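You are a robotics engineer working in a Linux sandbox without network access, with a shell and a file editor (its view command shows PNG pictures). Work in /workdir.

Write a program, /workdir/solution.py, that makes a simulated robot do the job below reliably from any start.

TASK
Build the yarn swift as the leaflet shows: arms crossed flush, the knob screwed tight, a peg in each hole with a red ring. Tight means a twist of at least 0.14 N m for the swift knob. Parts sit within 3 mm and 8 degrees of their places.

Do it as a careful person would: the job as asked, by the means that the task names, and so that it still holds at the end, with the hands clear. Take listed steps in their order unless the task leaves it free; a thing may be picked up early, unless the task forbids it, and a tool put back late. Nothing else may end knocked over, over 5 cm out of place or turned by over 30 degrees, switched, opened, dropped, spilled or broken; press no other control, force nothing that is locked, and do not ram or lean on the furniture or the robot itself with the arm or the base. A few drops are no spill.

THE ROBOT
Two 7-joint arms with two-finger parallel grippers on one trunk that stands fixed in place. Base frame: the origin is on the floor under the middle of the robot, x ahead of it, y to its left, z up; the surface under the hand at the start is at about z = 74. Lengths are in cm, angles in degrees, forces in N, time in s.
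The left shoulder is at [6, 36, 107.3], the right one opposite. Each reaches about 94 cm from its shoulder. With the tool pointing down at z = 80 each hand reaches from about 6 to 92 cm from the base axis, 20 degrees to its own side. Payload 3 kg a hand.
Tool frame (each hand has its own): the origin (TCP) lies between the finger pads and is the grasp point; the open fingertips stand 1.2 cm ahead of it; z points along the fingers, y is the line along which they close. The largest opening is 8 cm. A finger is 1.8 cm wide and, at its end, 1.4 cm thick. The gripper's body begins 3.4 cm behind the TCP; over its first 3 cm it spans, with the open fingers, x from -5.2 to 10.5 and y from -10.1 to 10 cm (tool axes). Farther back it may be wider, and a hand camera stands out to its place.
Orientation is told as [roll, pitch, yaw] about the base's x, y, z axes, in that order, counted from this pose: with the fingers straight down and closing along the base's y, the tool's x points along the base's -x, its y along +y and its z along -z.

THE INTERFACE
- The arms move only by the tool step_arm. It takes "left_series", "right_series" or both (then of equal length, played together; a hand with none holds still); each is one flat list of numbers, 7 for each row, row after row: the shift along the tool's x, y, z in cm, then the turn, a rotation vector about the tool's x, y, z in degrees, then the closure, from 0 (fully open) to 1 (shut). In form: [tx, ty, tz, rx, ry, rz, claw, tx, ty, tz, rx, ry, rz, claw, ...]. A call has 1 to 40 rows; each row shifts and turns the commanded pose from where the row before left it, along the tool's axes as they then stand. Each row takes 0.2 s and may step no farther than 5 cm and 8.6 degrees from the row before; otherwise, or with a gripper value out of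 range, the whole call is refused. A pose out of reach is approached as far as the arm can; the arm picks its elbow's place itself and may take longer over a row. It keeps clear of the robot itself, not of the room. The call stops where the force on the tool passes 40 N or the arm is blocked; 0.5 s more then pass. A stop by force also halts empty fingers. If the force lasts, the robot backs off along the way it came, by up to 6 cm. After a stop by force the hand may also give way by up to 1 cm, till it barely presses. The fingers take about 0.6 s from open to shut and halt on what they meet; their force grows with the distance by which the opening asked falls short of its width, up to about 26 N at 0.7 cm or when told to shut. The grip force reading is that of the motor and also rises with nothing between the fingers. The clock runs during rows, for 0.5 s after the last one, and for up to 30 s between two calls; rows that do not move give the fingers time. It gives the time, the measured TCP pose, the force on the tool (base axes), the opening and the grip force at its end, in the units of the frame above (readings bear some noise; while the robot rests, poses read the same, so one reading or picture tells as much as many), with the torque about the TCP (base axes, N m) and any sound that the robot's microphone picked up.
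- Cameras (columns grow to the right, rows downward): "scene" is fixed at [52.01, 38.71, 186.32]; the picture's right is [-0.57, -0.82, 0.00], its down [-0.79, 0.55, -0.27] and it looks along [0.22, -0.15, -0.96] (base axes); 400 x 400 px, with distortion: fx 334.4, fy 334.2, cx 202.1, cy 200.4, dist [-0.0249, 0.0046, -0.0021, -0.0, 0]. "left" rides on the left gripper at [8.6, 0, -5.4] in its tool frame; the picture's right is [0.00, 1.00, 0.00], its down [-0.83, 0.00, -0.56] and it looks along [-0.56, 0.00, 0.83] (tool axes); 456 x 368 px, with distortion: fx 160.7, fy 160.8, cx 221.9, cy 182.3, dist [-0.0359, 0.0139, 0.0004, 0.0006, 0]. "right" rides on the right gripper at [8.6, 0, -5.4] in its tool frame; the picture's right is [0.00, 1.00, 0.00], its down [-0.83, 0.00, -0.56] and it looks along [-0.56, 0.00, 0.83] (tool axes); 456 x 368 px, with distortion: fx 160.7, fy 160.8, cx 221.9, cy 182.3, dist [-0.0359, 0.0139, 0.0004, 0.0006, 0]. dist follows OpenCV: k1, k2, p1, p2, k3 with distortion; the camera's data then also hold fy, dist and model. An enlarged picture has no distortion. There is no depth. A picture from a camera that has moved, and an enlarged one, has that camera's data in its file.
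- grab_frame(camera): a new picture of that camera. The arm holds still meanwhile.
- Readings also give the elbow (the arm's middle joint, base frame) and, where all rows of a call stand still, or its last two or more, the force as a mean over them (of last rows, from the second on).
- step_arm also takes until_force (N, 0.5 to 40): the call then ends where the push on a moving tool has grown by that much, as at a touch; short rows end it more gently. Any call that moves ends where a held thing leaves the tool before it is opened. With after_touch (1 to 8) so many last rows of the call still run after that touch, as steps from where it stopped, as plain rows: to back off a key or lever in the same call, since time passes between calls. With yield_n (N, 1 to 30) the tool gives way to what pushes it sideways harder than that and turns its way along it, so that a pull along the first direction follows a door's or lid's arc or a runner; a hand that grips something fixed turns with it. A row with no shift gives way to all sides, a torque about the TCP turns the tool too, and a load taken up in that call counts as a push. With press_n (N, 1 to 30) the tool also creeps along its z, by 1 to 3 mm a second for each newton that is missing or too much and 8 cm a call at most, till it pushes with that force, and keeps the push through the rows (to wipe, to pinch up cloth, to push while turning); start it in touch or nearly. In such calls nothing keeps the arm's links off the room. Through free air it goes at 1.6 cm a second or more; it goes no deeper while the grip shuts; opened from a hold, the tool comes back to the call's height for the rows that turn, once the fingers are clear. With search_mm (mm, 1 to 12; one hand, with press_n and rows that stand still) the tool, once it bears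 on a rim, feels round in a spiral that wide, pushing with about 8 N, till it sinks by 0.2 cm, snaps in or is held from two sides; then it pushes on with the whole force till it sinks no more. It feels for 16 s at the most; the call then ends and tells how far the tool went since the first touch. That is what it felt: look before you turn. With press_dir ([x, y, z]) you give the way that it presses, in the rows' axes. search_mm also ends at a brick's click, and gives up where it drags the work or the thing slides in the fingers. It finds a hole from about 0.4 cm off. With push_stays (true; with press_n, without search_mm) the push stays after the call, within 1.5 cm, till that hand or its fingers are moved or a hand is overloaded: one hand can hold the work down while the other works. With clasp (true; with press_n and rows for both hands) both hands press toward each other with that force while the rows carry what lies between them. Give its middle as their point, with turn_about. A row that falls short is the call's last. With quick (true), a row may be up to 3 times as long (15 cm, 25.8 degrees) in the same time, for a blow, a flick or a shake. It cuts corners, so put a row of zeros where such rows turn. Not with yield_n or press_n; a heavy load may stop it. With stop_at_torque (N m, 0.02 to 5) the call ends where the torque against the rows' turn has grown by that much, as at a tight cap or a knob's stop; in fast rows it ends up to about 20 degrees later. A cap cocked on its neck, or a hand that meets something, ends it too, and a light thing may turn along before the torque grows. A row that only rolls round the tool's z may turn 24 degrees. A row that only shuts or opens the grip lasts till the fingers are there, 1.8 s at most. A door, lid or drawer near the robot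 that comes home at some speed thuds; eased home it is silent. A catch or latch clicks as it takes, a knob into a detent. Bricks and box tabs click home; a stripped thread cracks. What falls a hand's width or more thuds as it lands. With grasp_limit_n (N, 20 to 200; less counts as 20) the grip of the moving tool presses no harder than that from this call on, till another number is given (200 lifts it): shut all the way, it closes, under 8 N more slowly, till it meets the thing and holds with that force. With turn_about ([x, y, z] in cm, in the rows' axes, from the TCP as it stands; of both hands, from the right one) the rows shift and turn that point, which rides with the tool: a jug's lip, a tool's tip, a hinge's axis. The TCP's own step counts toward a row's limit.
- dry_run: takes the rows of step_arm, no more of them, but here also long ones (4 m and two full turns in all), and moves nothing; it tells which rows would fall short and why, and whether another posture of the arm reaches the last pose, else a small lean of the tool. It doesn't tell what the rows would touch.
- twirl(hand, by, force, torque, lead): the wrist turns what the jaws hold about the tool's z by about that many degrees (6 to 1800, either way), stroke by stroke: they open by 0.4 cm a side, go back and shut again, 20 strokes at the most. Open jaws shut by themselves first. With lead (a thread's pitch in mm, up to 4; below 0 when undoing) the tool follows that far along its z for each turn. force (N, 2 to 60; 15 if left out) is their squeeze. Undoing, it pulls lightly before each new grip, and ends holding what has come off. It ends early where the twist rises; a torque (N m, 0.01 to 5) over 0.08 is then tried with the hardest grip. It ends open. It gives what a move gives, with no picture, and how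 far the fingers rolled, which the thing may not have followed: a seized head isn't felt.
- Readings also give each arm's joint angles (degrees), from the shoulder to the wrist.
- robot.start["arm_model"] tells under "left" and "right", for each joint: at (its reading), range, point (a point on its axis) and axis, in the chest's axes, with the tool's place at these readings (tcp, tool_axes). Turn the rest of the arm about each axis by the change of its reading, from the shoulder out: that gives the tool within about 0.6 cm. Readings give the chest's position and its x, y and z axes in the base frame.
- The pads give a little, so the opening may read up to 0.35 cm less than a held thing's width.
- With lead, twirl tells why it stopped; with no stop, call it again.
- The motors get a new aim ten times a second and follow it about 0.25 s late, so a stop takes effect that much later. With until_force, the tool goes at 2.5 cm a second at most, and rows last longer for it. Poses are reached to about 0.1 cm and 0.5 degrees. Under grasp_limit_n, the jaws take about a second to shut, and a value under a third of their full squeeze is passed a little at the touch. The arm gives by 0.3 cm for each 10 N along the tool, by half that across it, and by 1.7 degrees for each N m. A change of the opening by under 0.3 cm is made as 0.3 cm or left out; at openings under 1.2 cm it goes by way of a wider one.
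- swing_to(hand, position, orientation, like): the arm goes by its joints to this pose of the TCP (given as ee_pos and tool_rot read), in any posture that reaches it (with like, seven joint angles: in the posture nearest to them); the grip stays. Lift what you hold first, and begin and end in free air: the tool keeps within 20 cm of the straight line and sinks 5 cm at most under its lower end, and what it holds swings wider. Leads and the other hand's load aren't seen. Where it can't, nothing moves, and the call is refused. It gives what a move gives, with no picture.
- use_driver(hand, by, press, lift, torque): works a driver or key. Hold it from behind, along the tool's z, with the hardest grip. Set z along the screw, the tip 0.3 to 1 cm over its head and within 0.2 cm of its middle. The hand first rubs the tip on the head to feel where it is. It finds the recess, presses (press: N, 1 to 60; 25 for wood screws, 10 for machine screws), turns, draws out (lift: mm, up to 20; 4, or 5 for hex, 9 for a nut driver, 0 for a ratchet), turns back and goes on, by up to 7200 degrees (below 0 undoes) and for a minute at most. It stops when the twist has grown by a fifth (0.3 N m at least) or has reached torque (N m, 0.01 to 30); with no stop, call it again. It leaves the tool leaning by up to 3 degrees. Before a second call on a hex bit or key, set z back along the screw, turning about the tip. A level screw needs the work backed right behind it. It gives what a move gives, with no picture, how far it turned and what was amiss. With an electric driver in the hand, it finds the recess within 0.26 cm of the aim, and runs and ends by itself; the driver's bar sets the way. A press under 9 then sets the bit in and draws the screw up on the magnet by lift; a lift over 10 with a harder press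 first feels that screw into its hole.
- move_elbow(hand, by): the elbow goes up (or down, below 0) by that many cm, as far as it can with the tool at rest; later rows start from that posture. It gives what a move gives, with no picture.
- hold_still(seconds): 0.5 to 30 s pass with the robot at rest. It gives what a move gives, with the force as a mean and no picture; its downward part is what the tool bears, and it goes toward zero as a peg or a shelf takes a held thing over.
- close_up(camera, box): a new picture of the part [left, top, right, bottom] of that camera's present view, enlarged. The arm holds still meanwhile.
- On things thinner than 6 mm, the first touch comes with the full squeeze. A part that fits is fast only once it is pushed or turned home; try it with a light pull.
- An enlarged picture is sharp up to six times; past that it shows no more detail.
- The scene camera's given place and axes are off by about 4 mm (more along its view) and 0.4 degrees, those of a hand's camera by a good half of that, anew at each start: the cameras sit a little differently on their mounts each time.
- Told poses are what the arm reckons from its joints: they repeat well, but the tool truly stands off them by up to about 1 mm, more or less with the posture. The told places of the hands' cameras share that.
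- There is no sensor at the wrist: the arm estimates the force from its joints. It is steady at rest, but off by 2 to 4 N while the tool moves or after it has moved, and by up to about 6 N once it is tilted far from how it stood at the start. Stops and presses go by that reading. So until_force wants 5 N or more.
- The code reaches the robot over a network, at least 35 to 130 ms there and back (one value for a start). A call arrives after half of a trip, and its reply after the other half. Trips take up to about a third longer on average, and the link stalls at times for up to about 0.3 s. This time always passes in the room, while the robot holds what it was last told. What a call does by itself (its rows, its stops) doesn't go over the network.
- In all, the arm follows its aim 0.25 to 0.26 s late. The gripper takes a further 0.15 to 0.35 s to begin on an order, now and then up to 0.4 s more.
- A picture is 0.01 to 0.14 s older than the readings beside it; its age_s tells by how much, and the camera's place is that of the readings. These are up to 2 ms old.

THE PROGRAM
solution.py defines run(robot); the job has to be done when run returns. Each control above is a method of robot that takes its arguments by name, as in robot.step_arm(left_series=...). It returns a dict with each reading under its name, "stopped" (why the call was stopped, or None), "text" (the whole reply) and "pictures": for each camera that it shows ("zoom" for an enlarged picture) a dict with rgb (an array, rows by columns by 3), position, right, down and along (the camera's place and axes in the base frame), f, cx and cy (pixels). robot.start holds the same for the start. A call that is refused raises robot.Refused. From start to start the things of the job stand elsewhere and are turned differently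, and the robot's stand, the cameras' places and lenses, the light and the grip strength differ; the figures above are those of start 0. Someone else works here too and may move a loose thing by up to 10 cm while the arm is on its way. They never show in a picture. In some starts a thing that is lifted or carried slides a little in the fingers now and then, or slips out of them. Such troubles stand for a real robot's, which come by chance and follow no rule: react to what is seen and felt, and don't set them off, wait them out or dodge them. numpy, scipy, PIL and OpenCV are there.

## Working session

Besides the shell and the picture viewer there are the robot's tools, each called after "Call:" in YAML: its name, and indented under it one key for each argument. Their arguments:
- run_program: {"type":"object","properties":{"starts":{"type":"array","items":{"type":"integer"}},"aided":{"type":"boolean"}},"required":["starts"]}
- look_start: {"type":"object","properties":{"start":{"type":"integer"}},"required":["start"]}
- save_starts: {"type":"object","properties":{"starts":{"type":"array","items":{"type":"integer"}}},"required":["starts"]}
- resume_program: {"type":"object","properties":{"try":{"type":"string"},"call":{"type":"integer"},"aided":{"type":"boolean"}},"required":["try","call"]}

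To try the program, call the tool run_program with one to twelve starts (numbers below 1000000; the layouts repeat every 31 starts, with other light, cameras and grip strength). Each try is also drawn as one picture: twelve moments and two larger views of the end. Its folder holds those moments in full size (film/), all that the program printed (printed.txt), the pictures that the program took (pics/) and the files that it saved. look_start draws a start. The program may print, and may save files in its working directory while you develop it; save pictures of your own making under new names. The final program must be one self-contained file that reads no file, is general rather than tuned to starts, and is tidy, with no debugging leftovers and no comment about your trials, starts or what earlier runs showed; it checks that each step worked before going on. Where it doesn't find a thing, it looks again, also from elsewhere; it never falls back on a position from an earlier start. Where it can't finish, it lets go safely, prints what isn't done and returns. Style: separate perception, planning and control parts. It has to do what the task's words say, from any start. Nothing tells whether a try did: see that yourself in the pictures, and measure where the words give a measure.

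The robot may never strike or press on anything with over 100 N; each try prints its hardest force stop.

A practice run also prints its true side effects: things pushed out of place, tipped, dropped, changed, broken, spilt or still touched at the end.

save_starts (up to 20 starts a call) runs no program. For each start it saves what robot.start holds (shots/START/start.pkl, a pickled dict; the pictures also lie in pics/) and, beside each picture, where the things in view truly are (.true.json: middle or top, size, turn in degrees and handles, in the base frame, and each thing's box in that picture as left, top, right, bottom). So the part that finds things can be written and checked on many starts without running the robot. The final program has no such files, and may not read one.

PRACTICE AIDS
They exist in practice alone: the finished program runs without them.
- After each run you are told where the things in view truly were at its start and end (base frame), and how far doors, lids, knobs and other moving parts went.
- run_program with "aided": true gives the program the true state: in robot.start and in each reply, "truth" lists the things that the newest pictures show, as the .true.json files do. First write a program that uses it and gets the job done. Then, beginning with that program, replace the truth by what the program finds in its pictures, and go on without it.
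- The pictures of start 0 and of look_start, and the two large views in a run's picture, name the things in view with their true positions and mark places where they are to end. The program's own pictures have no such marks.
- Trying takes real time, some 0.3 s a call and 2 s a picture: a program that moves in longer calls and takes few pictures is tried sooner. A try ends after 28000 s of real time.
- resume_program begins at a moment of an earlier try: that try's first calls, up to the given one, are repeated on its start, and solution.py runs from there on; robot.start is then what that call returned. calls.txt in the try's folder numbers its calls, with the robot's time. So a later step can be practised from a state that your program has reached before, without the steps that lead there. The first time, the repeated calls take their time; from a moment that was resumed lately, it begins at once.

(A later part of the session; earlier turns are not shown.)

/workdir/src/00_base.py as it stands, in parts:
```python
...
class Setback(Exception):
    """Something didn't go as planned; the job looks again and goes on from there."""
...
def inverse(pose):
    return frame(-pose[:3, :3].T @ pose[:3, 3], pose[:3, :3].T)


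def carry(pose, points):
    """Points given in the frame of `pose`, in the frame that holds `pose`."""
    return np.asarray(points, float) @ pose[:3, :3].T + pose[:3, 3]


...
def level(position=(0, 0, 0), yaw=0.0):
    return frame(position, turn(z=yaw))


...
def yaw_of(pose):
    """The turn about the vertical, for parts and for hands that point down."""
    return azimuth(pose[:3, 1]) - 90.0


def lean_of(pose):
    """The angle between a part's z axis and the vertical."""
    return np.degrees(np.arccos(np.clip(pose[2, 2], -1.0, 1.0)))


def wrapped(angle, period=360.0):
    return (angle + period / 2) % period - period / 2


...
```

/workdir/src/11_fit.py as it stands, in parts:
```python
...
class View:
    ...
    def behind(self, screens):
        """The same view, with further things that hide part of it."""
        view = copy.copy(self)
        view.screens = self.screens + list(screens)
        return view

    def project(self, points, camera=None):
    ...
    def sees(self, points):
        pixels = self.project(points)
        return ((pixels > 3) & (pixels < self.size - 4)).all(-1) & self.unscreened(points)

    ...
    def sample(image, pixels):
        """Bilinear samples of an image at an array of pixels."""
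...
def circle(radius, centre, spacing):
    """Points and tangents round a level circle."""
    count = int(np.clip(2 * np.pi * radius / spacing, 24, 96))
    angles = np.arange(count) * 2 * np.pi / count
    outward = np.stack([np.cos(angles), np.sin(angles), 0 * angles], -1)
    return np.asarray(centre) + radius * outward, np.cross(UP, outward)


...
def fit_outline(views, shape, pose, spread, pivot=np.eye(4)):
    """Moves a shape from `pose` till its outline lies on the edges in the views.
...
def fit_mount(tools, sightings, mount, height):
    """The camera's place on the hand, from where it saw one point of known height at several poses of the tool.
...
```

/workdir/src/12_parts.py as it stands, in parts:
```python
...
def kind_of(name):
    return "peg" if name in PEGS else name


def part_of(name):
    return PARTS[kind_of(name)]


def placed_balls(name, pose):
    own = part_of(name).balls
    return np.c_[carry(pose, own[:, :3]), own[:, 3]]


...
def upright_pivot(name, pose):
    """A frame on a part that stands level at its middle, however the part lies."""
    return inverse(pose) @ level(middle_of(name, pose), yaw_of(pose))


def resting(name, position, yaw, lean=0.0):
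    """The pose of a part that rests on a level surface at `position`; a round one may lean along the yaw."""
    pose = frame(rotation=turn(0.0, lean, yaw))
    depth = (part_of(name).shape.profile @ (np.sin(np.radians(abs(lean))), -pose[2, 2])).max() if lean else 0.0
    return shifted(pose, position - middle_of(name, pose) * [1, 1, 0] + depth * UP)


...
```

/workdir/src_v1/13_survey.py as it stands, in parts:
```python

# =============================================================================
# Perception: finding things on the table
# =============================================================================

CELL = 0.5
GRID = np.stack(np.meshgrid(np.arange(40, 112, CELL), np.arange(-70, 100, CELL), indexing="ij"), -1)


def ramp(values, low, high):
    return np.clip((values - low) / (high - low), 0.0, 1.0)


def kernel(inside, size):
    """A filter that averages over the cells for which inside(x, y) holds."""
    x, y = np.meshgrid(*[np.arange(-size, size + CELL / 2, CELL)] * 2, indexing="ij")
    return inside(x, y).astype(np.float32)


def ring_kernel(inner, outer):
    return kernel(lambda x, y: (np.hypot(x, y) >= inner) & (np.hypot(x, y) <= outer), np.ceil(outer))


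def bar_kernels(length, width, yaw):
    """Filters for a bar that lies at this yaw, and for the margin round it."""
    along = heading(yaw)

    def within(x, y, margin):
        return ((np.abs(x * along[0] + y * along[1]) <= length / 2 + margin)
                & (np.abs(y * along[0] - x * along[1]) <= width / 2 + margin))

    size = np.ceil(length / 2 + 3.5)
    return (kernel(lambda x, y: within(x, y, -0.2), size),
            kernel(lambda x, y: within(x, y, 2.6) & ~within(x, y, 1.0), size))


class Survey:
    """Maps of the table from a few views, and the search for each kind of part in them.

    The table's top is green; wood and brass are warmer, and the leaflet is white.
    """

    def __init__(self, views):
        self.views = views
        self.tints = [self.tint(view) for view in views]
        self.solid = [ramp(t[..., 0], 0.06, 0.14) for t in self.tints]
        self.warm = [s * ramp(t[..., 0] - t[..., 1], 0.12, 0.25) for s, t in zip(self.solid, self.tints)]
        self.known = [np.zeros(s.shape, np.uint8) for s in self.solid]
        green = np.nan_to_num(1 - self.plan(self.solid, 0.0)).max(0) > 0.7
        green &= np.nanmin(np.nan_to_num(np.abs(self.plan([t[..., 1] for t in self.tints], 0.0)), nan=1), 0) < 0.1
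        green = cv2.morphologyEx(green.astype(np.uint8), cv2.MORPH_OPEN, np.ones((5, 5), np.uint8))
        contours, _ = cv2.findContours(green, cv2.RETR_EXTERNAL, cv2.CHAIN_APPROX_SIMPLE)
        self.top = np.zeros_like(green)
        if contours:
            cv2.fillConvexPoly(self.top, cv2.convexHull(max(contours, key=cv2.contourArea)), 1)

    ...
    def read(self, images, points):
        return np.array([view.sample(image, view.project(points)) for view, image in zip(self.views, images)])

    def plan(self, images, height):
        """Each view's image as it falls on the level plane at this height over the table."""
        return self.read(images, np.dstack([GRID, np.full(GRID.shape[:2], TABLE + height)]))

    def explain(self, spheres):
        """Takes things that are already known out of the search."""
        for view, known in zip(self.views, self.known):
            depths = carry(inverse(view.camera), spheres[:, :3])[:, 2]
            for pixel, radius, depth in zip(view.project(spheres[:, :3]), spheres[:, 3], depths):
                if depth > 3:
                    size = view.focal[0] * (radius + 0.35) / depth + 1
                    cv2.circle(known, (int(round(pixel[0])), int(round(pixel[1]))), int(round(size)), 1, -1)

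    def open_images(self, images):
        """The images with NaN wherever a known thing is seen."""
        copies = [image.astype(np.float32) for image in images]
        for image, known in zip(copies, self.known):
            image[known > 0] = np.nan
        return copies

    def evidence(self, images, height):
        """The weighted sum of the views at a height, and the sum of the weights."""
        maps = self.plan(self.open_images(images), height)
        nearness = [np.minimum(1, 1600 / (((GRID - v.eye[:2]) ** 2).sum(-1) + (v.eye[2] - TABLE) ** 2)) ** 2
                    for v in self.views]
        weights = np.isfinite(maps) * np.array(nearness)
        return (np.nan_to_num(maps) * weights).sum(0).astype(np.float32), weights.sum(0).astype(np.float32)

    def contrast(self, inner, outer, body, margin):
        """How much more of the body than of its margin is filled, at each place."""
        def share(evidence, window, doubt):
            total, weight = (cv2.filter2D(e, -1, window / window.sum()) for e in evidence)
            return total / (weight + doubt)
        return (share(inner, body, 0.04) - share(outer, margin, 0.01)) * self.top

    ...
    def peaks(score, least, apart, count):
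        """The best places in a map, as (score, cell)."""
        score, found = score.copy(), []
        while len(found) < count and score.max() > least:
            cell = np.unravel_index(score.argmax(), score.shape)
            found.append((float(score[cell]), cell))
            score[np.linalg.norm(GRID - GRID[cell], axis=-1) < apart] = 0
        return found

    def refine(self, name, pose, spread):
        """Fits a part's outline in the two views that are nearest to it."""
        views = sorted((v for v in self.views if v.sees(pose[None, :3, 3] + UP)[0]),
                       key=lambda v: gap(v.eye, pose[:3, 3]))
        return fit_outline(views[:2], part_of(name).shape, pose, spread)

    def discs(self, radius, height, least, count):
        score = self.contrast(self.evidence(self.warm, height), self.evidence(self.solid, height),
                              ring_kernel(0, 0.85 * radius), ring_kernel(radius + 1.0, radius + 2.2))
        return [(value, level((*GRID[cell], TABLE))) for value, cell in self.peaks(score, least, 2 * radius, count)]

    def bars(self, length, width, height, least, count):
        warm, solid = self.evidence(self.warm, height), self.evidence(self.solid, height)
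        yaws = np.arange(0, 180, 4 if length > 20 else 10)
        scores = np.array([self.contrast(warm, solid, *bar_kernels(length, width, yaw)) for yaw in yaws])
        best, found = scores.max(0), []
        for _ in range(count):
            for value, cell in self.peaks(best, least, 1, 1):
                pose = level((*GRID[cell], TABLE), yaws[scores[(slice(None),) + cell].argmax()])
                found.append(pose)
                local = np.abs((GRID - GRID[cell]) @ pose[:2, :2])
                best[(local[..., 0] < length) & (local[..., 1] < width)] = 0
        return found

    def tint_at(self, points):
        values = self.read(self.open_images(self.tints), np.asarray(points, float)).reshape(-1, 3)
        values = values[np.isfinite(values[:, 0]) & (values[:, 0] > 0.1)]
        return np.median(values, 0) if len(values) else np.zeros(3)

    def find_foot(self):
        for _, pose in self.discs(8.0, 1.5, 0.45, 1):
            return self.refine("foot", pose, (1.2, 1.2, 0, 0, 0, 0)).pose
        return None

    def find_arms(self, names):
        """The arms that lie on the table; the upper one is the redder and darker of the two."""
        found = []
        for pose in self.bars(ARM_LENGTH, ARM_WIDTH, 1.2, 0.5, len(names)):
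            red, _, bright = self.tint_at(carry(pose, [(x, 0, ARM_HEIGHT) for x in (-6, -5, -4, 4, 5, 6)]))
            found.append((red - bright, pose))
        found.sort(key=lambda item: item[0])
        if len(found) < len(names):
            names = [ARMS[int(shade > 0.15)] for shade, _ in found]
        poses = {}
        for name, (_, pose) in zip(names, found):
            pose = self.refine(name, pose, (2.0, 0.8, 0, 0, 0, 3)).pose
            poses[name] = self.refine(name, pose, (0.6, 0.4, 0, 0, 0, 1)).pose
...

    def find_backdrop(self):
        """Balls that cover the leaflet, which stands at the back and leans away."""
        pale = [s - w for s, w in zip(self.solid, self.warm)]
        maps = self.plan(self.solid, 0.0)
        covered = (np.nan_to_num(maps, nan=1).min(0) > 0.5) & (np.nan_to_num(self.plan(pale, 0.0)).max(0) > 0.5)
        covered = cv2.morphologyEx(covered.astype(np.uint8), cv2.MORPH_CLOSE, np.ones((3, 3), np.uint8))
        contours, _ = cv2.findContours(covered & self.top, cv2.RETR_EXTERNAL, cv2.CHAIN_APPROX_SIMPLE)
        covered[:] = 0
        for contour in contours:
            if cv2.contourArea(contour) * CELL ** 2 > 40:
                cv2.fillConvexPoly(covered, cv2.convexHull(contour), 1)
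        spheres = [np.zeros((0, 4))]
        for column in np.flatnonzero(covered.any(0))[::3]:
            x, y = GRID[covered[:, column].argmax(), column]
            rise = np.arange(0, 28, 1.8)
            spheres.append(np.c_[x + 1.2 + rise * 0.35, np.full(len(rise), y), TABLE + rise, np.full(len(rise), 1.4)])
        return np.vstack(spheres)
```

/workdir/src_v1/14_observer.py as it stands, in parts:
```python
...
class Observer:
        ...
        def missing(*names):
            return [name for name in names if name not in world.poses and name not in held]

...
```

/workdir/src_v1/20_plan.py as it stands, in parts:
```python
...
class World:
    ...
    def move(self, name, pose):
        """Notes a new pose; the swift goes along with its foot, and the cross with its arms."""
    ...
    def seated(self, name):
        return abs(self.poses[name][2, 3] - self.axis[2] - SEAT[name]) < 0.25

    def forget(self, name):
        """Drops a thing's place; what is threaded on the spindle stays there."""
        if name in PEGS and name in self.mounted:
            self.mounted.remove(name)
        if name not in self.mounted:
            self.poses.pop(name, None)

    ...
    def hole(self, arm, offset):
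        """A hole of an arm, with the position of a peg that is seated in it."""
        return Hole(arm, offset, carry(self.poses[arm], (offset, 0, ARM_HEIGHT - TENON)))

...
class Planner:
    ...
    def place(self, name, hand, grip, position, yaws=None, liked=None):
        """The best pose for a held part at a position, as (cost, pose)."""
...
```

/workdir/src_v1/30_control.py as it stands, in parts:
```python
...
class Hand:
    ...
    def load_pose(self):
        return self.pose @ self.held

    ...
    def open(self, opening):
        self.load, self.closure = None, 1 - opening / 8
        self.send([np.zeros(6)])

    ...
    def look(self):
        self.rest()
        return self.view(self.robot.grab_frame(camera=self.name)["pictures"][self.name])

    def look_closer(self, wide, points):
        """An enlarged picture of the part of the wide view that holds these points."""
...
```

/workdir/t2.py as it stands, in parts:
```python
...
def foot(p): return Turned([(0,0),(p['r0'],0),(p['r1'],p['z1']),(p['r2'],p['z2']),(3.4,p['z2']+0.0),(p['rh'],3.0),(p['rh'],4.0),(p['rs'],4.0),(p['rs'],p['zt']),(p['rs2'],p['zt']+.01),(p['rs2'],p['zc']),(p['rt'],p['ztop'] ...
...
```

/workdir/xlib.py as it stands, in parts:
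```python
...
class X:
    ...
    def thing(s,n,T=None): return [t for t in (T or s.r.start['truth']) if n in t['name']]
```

```bash
cd /workdir && python3 - <<'EOF'
def sub(path, old, new, count=1):
    s=open(path).read(); assert old in s, (path, old[:60]); open(path,'w').write(s.replace(old,new,count))
p='src/13_survey.py'
sub(p,'''        self.known = [np.zeros(s.shape, np.uint8) for s in self.solid]
''','''        self.known = [np.zeros(s.shape, bool) for s in self.solid]
        self.floor = np.full(GRID.shape[:2], TABLE)
''')
sub(p,'''        """Each view's image as it falls on the level plane at this height over the table."""
        return self.read(images, np.dstack([GRID, np.full(GRID.shape[:2], TABLE + height)]))

    def explain(self, spheres):
        """Takes things that are already known out of the search."""
        for view, known in zip(self.views, self.known):
            depths = carry(inverse(view.camera), spheres[:, :3])[:, 2]
            for pixel, radius, depth in zip(view.project(spheres[:, :3]), spheres[:, 3], depths):
                if depth > 3:
                    size = view.focal[0] * (radius + 0.35) / depth + 1
                    cv2.circle(known, (int(round(pixel[0])), int(round(pixel[1]))), int(round(size)), 1, -1)
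''','''        """Each view's image as it falls on the places at this height over what things can rest on."""
        return self.read(images, np.dstack([GRID, self.floor + height]))

    @staticmethod
    def silhouette(view, spheres):
        mask = np.zeros(view.rgb.shape[:2], np.uint8)
        depths = carry(inverse(view.camera), spheres[:, :3])[:, 2]
        for pixel, radius, depth in zip(view.project(spheres[:, :3]), spheres[:, 3], depths):
            if depth > 3:
                size = view.focal[0] * (radius + 0.35) / depth + 1
                cv2.circle(mask, (int(round(pixel[0])), int(round(pixel[1]))), int(round(size)), 1, -1)
        return mask > 0

    def explain(self, name, pose):
        """Takes a known thing out of the search; on the dark foot, paler things can still be made out."""
        spheres = placed_balls(name, pose)
        if name == "foot":
            self.floor[np.linalg.norm(GRID - pose[:2, 3], axis=-1) < BASE_RADIUS] = TABLE + BASE_TOP
            for view, tint, solid, warm in zip(self.views, self.tints, self.solid, self.warm):
                mask = self.silhouette(view, spheres) & (solid > 0)
                if mask.any():
                    pale = ramp(tint[mask, 2] - np.percentile(tint[mask, 2], 35), 0.3, 0.55)
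                    solid[mask] *= pale
                    warm[mask] *= pale
            spheres = spheres[spheres[:, 2] > TABLE + HUB_TOP]
        for view, known in zip(self.views, self.known):
            known |= self.silhouette(view, spheres)
''')
sub(p,'            image[known > 0] = np.nan','            image[known] = np.nan')
s=open(p).read(); i=s.index('    def refine(self'); j=s.index('    def find_backdrop')
open(p,'w').write(s[:i]+'''    def discs(self, radius, height, least, count):
        score = self.contrast(self.evidence(self.warm, height), self.evidence(self.solid, height),
                              ring_kernel(0, 0.85 * radius), ring_kernel(radius + 1.0, radius + 2.2))
        return [level((*GRID[cell], self.floor[cell])) for cell in self.peaks(score, least, 2 * radius, count)]

    def bars(self, length, width, heights, least, count):
        """Poses of long things; the first of the heights is that of one that lies flat."""
        yaws = np.arange(0, 180, 4 if length > 20 else 10)
        windows = [bar_kernels(length, width, yaw) for yaw in yaws]
        maps = [(self.evidence(self.warm, height), self.evidence(self.solid, height)) for height in heights]
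        scores = np.array([[self.contrast(*pair, *window) for window in windows] for pair in maps])
        best, found = scores.max((0, 1)), []
        for _ in range(count):
            for cell in self.peaks(best, least, 1, 1):
                layer, index = np.unravel_index(scores[(..., *cell)].argmax(), scores.shape[:2])
                pose = level((*GRID[cell], self.floor[cell] + heights[layer] - heights[0]), yaws[index])
                found.append(pose)
                local = np.abs((GRID - GRID[cell]) @ pose[:2, :2])
                best[(local[..., 0] < length) & (local[..., 1] < max(width, 2.5))] = 0
        return found

    def likeness(self, name, pose):
        """Above 0 where the colour at a place is that of the part rather than that of its look-alike."""
        points = [(x, 0, ARM_HEIGHT) for x in (-6, -5, -4, 4, 5, 6)] if name in ARMS else circle(0.9, UP, 1.0)[0]
        values = self.read(self.open_images(self.tints), carry(pose, points)).reshape(-1, 3)
        values = values[values[:, 0] > 0.1]
        red, blue, bright = np.median(values, 0) if len(values) else np.zeros(3)
        ruddy = red - bright - 0.15 + (0 if name in ARMS else blue)
        return ruddy if name in ("upper arm", "knob") else -ruddy

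    def hints(self, name, missing):
        """Places where a part may be, the likeliest first."""
        if name == "foot":
            return self.discs(BASE_RADIUS, 1.5, 0.45, 1)
        if name == "rack":
            return self.bars(20.0, 4.4, (1.3,), 0.4, 1)
        if name in PEGS:
            return self.bars(PEG_LENGTH, 1.5, (0.85,), 0.25, 3)
        if name in ARMS:
            spots = self.bars(ARM_LENGTH, ARM_WIDTH, (1.2, 3.5), 0.35, 2)
        else:
            spots = self.discs(1.6, 1.1, 0.25, 3)
        if LOOK_ALIKE[name] not in missing:
            return spots
        rivals = sorted(spots[:2], key=lambda pose: -self.likeness(name, pose))
        return [pose for pose in rivals[:1] if len(rivals) == 2 or self.likeness(name, pose) > 0]

    def refine(self, name, hint):
        """Fits the outline of a part that stands on the table, in the two views that are nearest to it."""
        pose = level((*hint[:2, 3], TABLE), yaw_of(hint))
        views = sorted((v for v in self.views if v.sees(pose[None, :3, 3] + UP)[0]),
                       key=lambda v: gap(v.eye, pose[:3, 3]))
        long = name in ARMS + ("rack",)
        for spread in ((1.2 + 0.8 * long, 1.0, 0, 0, 0, 4 * long), (0.5, 0.4, 0, 0, 0, 1.5 * long)):
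            pose = fit_outline(views[:2], part_of(name).shape, pose, spread).pose
        return pose

    def peg_stands(self, pose):
        """Whether a peg stands at this place."""
        shaft = carry(pose, [(0, 0, z) for z in np.arange(4.0, 10.5, 0.5)])
        wide = [cv2.dilate(np.nan_to_num(w), np.ones((3, 3), np.uint8)) + 0 * w for w in self.warm]
        values = self.read(self.open_images(wide), shaft)
        return np.isfinite(values).any() and np.nanmean(values) > 0.7

'''+s[j:])
sub(p,'''"""The best places in a map, as (score, cell)."""''','''"""The cells of the best places in a map."""''')
sub(p,'found.append((float(score[cell]), cell))','found.append(cell)')
sub(p,'''CELL = 0.5
''','''LOOK_ALIKE = {"ring": "knob", "knob": "ring", "lower arm": "upper arm", "upper arm": "lower arm"}
CELL = 0.5
''')

open('src/14_observer.py','w').write('''

# =============================================================================
# Perception: keeping the world up to date
# =============================================================================

# The regions of a part, in its own frame, of which enlarged pictures are taken.
FOCUS = {"foot": [box(2.4, 2.4, 3.0, SPINDLE_TOP)], "ring": [box(1.5, 1.5, 0, 1)], "knob": [box(1.7, 1.7, 0, 2.6)],
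         "lower arm": [box(2.8, 1.7, 0, 2)], "upper arm": [box(2.8, 1.7, 0, 2)], "rack": [box(10, 2.2, 0, 2)],
         "peg": [box(0.9, 0.9, 0, 3.2), box(0.9, 0.9, 7.5, PEG_LENGTH)]}
SHAFT = [box(0.9, 0.9, TENON, PEG_LENGTH)]
LEAST_SUPPORT = 0.66


def corners(region, margin):
    low, high = np.array(region, float)
    return np.array(list(itertools.product(*zip(low - margin, high + margin))))


def stances(name, hint):
    """The poses in which a part may have come to rest at a hinted place."""
    position = hint[:3, 3]
    if name in PEGS:
        return [resting(name, position, yaw_of(hint) + way, 90) for way in (0, 180)]
    if name in ARMS or position[2] > TABLE + HUB_TOP - 0.5:
        return [hint]
    leans = (62, 90, 165) if name == "knob" else (35, 90)
    return [hint] + [resting(name, position, yaw, lean) for lean in leans for yaw in range(0, 360, 45)]


class Observer:
    """Measures where the things are in the pictures of the hands' cameras."""

    def __init__(self, world):
        self.world = world

    # ---- single parts ----

    def screened(self, hand, name, views):
        """The views with everything that may hide a part in them."""
        screens = self.world.screens([name])
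        if hand.load not in (None, name):
            screens.append((hand.load_pose, part_of(hand.load).boxes))
        return [view.behind(screens) for view in views]

    def match(self, hand, wide, name, pose, spread, focus=None):
        """Fits a part's outline in the wide view and in enlarged pictures."""
        shape = part_of(name).shape
        pivot = hand.grip if name == hand.load else upright_pivot(name, pose)
        if max(spread[:3]) > 0.9:
            pose = fit_outline(self.screened(hand, name, [wide]), shape, pose, spread, pivot).pose
            spread = 0.5 * np.array(spread)
        views = [wide] + [hand.look_closer(wide, carry(pose, corners(region, max(spread[:3]))))
                          for region in focus or FOCUS[kind_of(name)]]
        return fit_outline(self.screened(hand, name, views), shape, pose, spread, pivot)

    def locate(self, hand, wide, name, spread, focus=None):
        """Measures a part that is near where it was last seen."""
        match = self.match(hand, wide, name, self.world.poses[name], spread, focus)
        if match.support < LEAST_SUPPORT:
            self.world.forget(name)
            raise Setback(f"the {name} isn't where it was last seen")
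        self.world.move(name, match.pose)
        return match.pose

    def pinpoint(self, hand, wide, name, reach):
        """Measures a part, however it lies, that may be off by `reach` cm."""
        pose = self.world.poses[name]
        if lean_of(pose) > 4:
            return self.locate(hand, wide, name, (reach, reach, 0.2, 2, 2, (2.5 if name in ARMS else 12) * reach))
        return self.locate(hand, wide, name, (reach, reach, 0.15, 0, 0, 2.5 * reach * (name in ARMS)))

    def measure_load(self, hand, wide):
        """Measures how the part sits in the fingers, searching more widely if it has slid."""
        matches = []
        for spread in ((0.3, 0.12, 0.3, 1, 2.5, 1), (0.9, 0.15, 0.9, 1, 6, 1), (1.6, 0.2, 1.6, 2, 20, 2)):
            matches.append(self.match(hand, wide, hand.load, hand.load_pose, spread))
            if matches[-1].support > 0.84:
                break
        best = max(matches, key=lambda match: match.support)
        if best.support < LEAST_SUPPORT:
            raise Setback(f"the {hand.load} can't be made out in the fingers")
        hand.held = inverse(wide.tool) @ best.pose

    def identify(self, hand, name, hint, views):
        """Tells from close views of a hinted place whether a dropped part is there, and notes how it lies."""
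        shape, views = part_of(name).shape, self.screened(hand, name, views)
        swing = 10 if name in ARMS + PEGS else 20

        def fitted(pose, share):
            spread = share * np.array([1.5 + (name in ARMS + PEGS), 1.5, 1.2, swing, swing, swing])
            return fit_outline(views, shape, pose, spread, upright_pivot(name, pose))

        matches = sorted((fitted(pose, 1.0) for pose in stances(name, hint)), key=lambda match: -match.support)
        best = max((fitted(match.pose, 0.4) for match in matches[:4]), key=lambda match: match.support)
        if best.support < LEAST_SUPPORT:
            return False
        pose, world = best.pose, self.world
        flat = lean_of(pose) < (2.5 if name in ARMS else 10)
        world.move(name, level(pose[:3, 3], yaw_of(pose)) if flat else pose)
        if flat and name in SEAT and world.seated(name):
            world.mount(name, world.poses[name])
        return True

    def depth_in_hole(self, hand, hole, focus):
        """How far the tip of the held peg is under the arm's top; an arm that it pushes on tips away."""
        match = self.match(hand, hand.look(), hole.arm, self.world.poses[hole.arm], (0.3, 0.3, 0.3, 1, 4, 2), focus)
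        x, y, z = carry(inverse(match.pose), hand.load_pose[:3, 3])
        return ARM_HEIGHT - z if match.support > LEAST_SUPPORT and np.hypot(x - hole.offset, y) < 0.6 else 0.0

    def read_rings(self, wide, name):
        """Notes how far from its middle an arm has the holes with red rings."""
        pose, logs = self.world.poses[name], np.log(wide.rgb + 6)
        redness = logs[..., 0] - logs[..., 1:].max(-1)
        scores = []
        for radius in HOLE_RADII:
            points = carry(pose, np.vstack([circle(0.84, (x, 0, ARM_HEIGHT), 0.2)[0] for x in (-radius, radius)]))
            points = points[wide.sees(points)]
            scores.append(np.median(wide.sample(redness, wide.project(points))) if len(points) > 8 else -np.inf)
        if np.isfinite(scores).all():
            self.world.red.setdefault(name, HOLE_RADII[int(np.argmax(scores))])

    def calibrate(self, hand, name, pairs):
        """Finds the camera's true place on the hand from pairs of views of one thing."""
        pose, tools, sightings = self.world.poses[name], [], []
        for pair in pairs:
            views, shape = self.screened(hand, name, pair), part_of(name).shape
            match = fit_outline(views, shape, pose, (1.0, 1.0, 0.6, 0.6, 0.6, name == "rack"))
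            match = fit_outline(views, shape, match.pose, (0.3, 0.3, 0.3, 0.3, 0.3, 0.5 * (name == "rack")))
            if match.support > LEAST_SUPPORT:
                tools.append(pair[0].tool)
                sightings.append(carry(inverse(pair[0].camera), match.pose[:3, 3]))
        if len(tools) < len(pairs) - 1:
            self.world.forget(name)
            raise Setback(f"the {name} isn't where it was last seen")
        mount, position, miss = fit_mount(tools, sightings, hand.mount, TABLE)
        if miss > 0.5:
            raise Setback(f"the views of the {name} don't agree")
        hand.mount, hand.calibrated = mount, True
        self.world.move(name, level(position, yaw_of(pose)))

    # ---- the table as a whole ----

    def vanished(self, view):
        """The things in whose place this view shows the bare table."""
        bare = (Survey.tint(view)[..., 0] < 0.06).astype(np.uint8)
        depth = cv2.distanceTransform(cv2.medianBlur(bare, 3), cv2.DIST_L2, 3)
        names = []
        for name, pose in self.world.poses.items():
            centres = placed_balls(name, pose)[:, :3]
            distances = np.linalg.norm(centres - view.eye, axis=-1)
            misses = view.sample(depth, view.project(centres)) * distances / view.focal[0]
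            if name not in self.world.mounted and (view.sees(centres) & (distances < 50) & (misses > 1)).mean() > 0.1:
                names.append(name)
        return names

    def watch(self, wide):
        """Raises a setback if something has left its place."""
        names = self.vanished(wide)
        for name in names:
            self.world.forget(name)
        if names:
            raise Setback("moved: " + ", ".join(names))

    def start_survey(self, views):
        """Maps the table from these views, drops the things that have left their places, and finds the foot."""
        world, survey = self.world, Survey(views)
        if not world.inset.any():
            world.inset = CELL * cv2.distanceTransform(survey.top, cv2.DIST_L2, 5)
            world.backdrop = survey.find_backdrop()
        survey.top = world.inset > 1.2
        for name in itertools.chain(*map(self.vanished, views)):
            world.forget(name)
        if "foot" not in world.poses:
            for hint in survey.hints("foot", ()):
                world.move("foot", survey.refine("foot", hint))
        return survey

    def take_stock(self, survey, examine):
        """Searches for whatever isn't known; `examine` is called to look closely at a thing that was lost."""
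        world = self.world
        for name, pose in world.poses.items():
            survey.explain(name, pose)
        for name in world.missing():
            if name in PEGS and "rack" in world.poses:
                for position in world.rack_holes():
                    if name not in world.poses and survey.peg_stands(level(position)):
                        world.move(name, level(position))
            hints = [] if name in world.poses else world.spindle_hints(name) + survey.hints(name, world.missing())
            for hint in hints:
                if name in PEGS or name in SEAT and name in world.lost:
                    examine(name, hint)
                else:
                    world.move(name, survey.refine(name, hint))
                if name in world.poses:
                    break
            if name in world.poses:
                survey.explain(name, world.poses[name])

    # ---- the swift ----

    def read_cross(self, hand, wide):
        """Finds how the arms on the spindle stand, after they may have turned."""
        world, tint = self.world, Survey.tint(wide)
        arms = [name for name in ARMS if name in world.mounted]
        along = np.r_[np.arange(-17, -8, 0.5), np.arange(8.5, 17.5, 0.5)]
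        stations = [(x, y, SEAT["lower arm"] + 1.6) for x in along for y in (-1.2, 0, 1.2)]

        def tints(yaw, points):
            return wide.sample(tint, wide.project(carry(level(world.axis, yaw), points)))

        def cover(yaw):
            return sum(np.mean(tints(yaw + 90 * k, stations)[:, 0] > 0.14) for k in range(len(arms)))

        def shade(yaw):
            red, _, bright = np.nanmedian(tints(yaw, [(x, 0, 7.0) for x in (-6, -5, -4, 4, 5, 6)]), 0)
            return red - bright

        yaw = max(np.arange(0, 180 / len(arms)), key=cover)
        if len(arms) == 2:
            yaw = min((yaw, yaw + 90), key=shade)
        before = yaw_of(world.poses["lower arm"])
        world.move("lower arm", level(world.axis + SEAT["lower arm"] * UP, before + wrapped(yaw - before, 180)))
        self.locate(hand, wide, "foot", (1.2, 1.2, 0, 0, 0, 0))
        self.locate(hand, wide, arms[-1], (0.3, 0.3, 0.4, 0, 0, 5), [box(9, 1.7, 0, 2)])

    def read_hole(self, hand, wide, hole, names):
        """Notes a peg that stands in this hole, under the first of the names that is free."""
        for name in [name for name in names if name not in self.world.poses][:1]:
            match = self.match(hand, wide, name, level(hole.position), (0.4, 0.4, 0.3, 2, 2, 0), SHAFT)
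            if match.support > LEAST_SUPPORT:
                self.world.mount(name, match.pose)
''')
EOF
```

```text
(no output)
```

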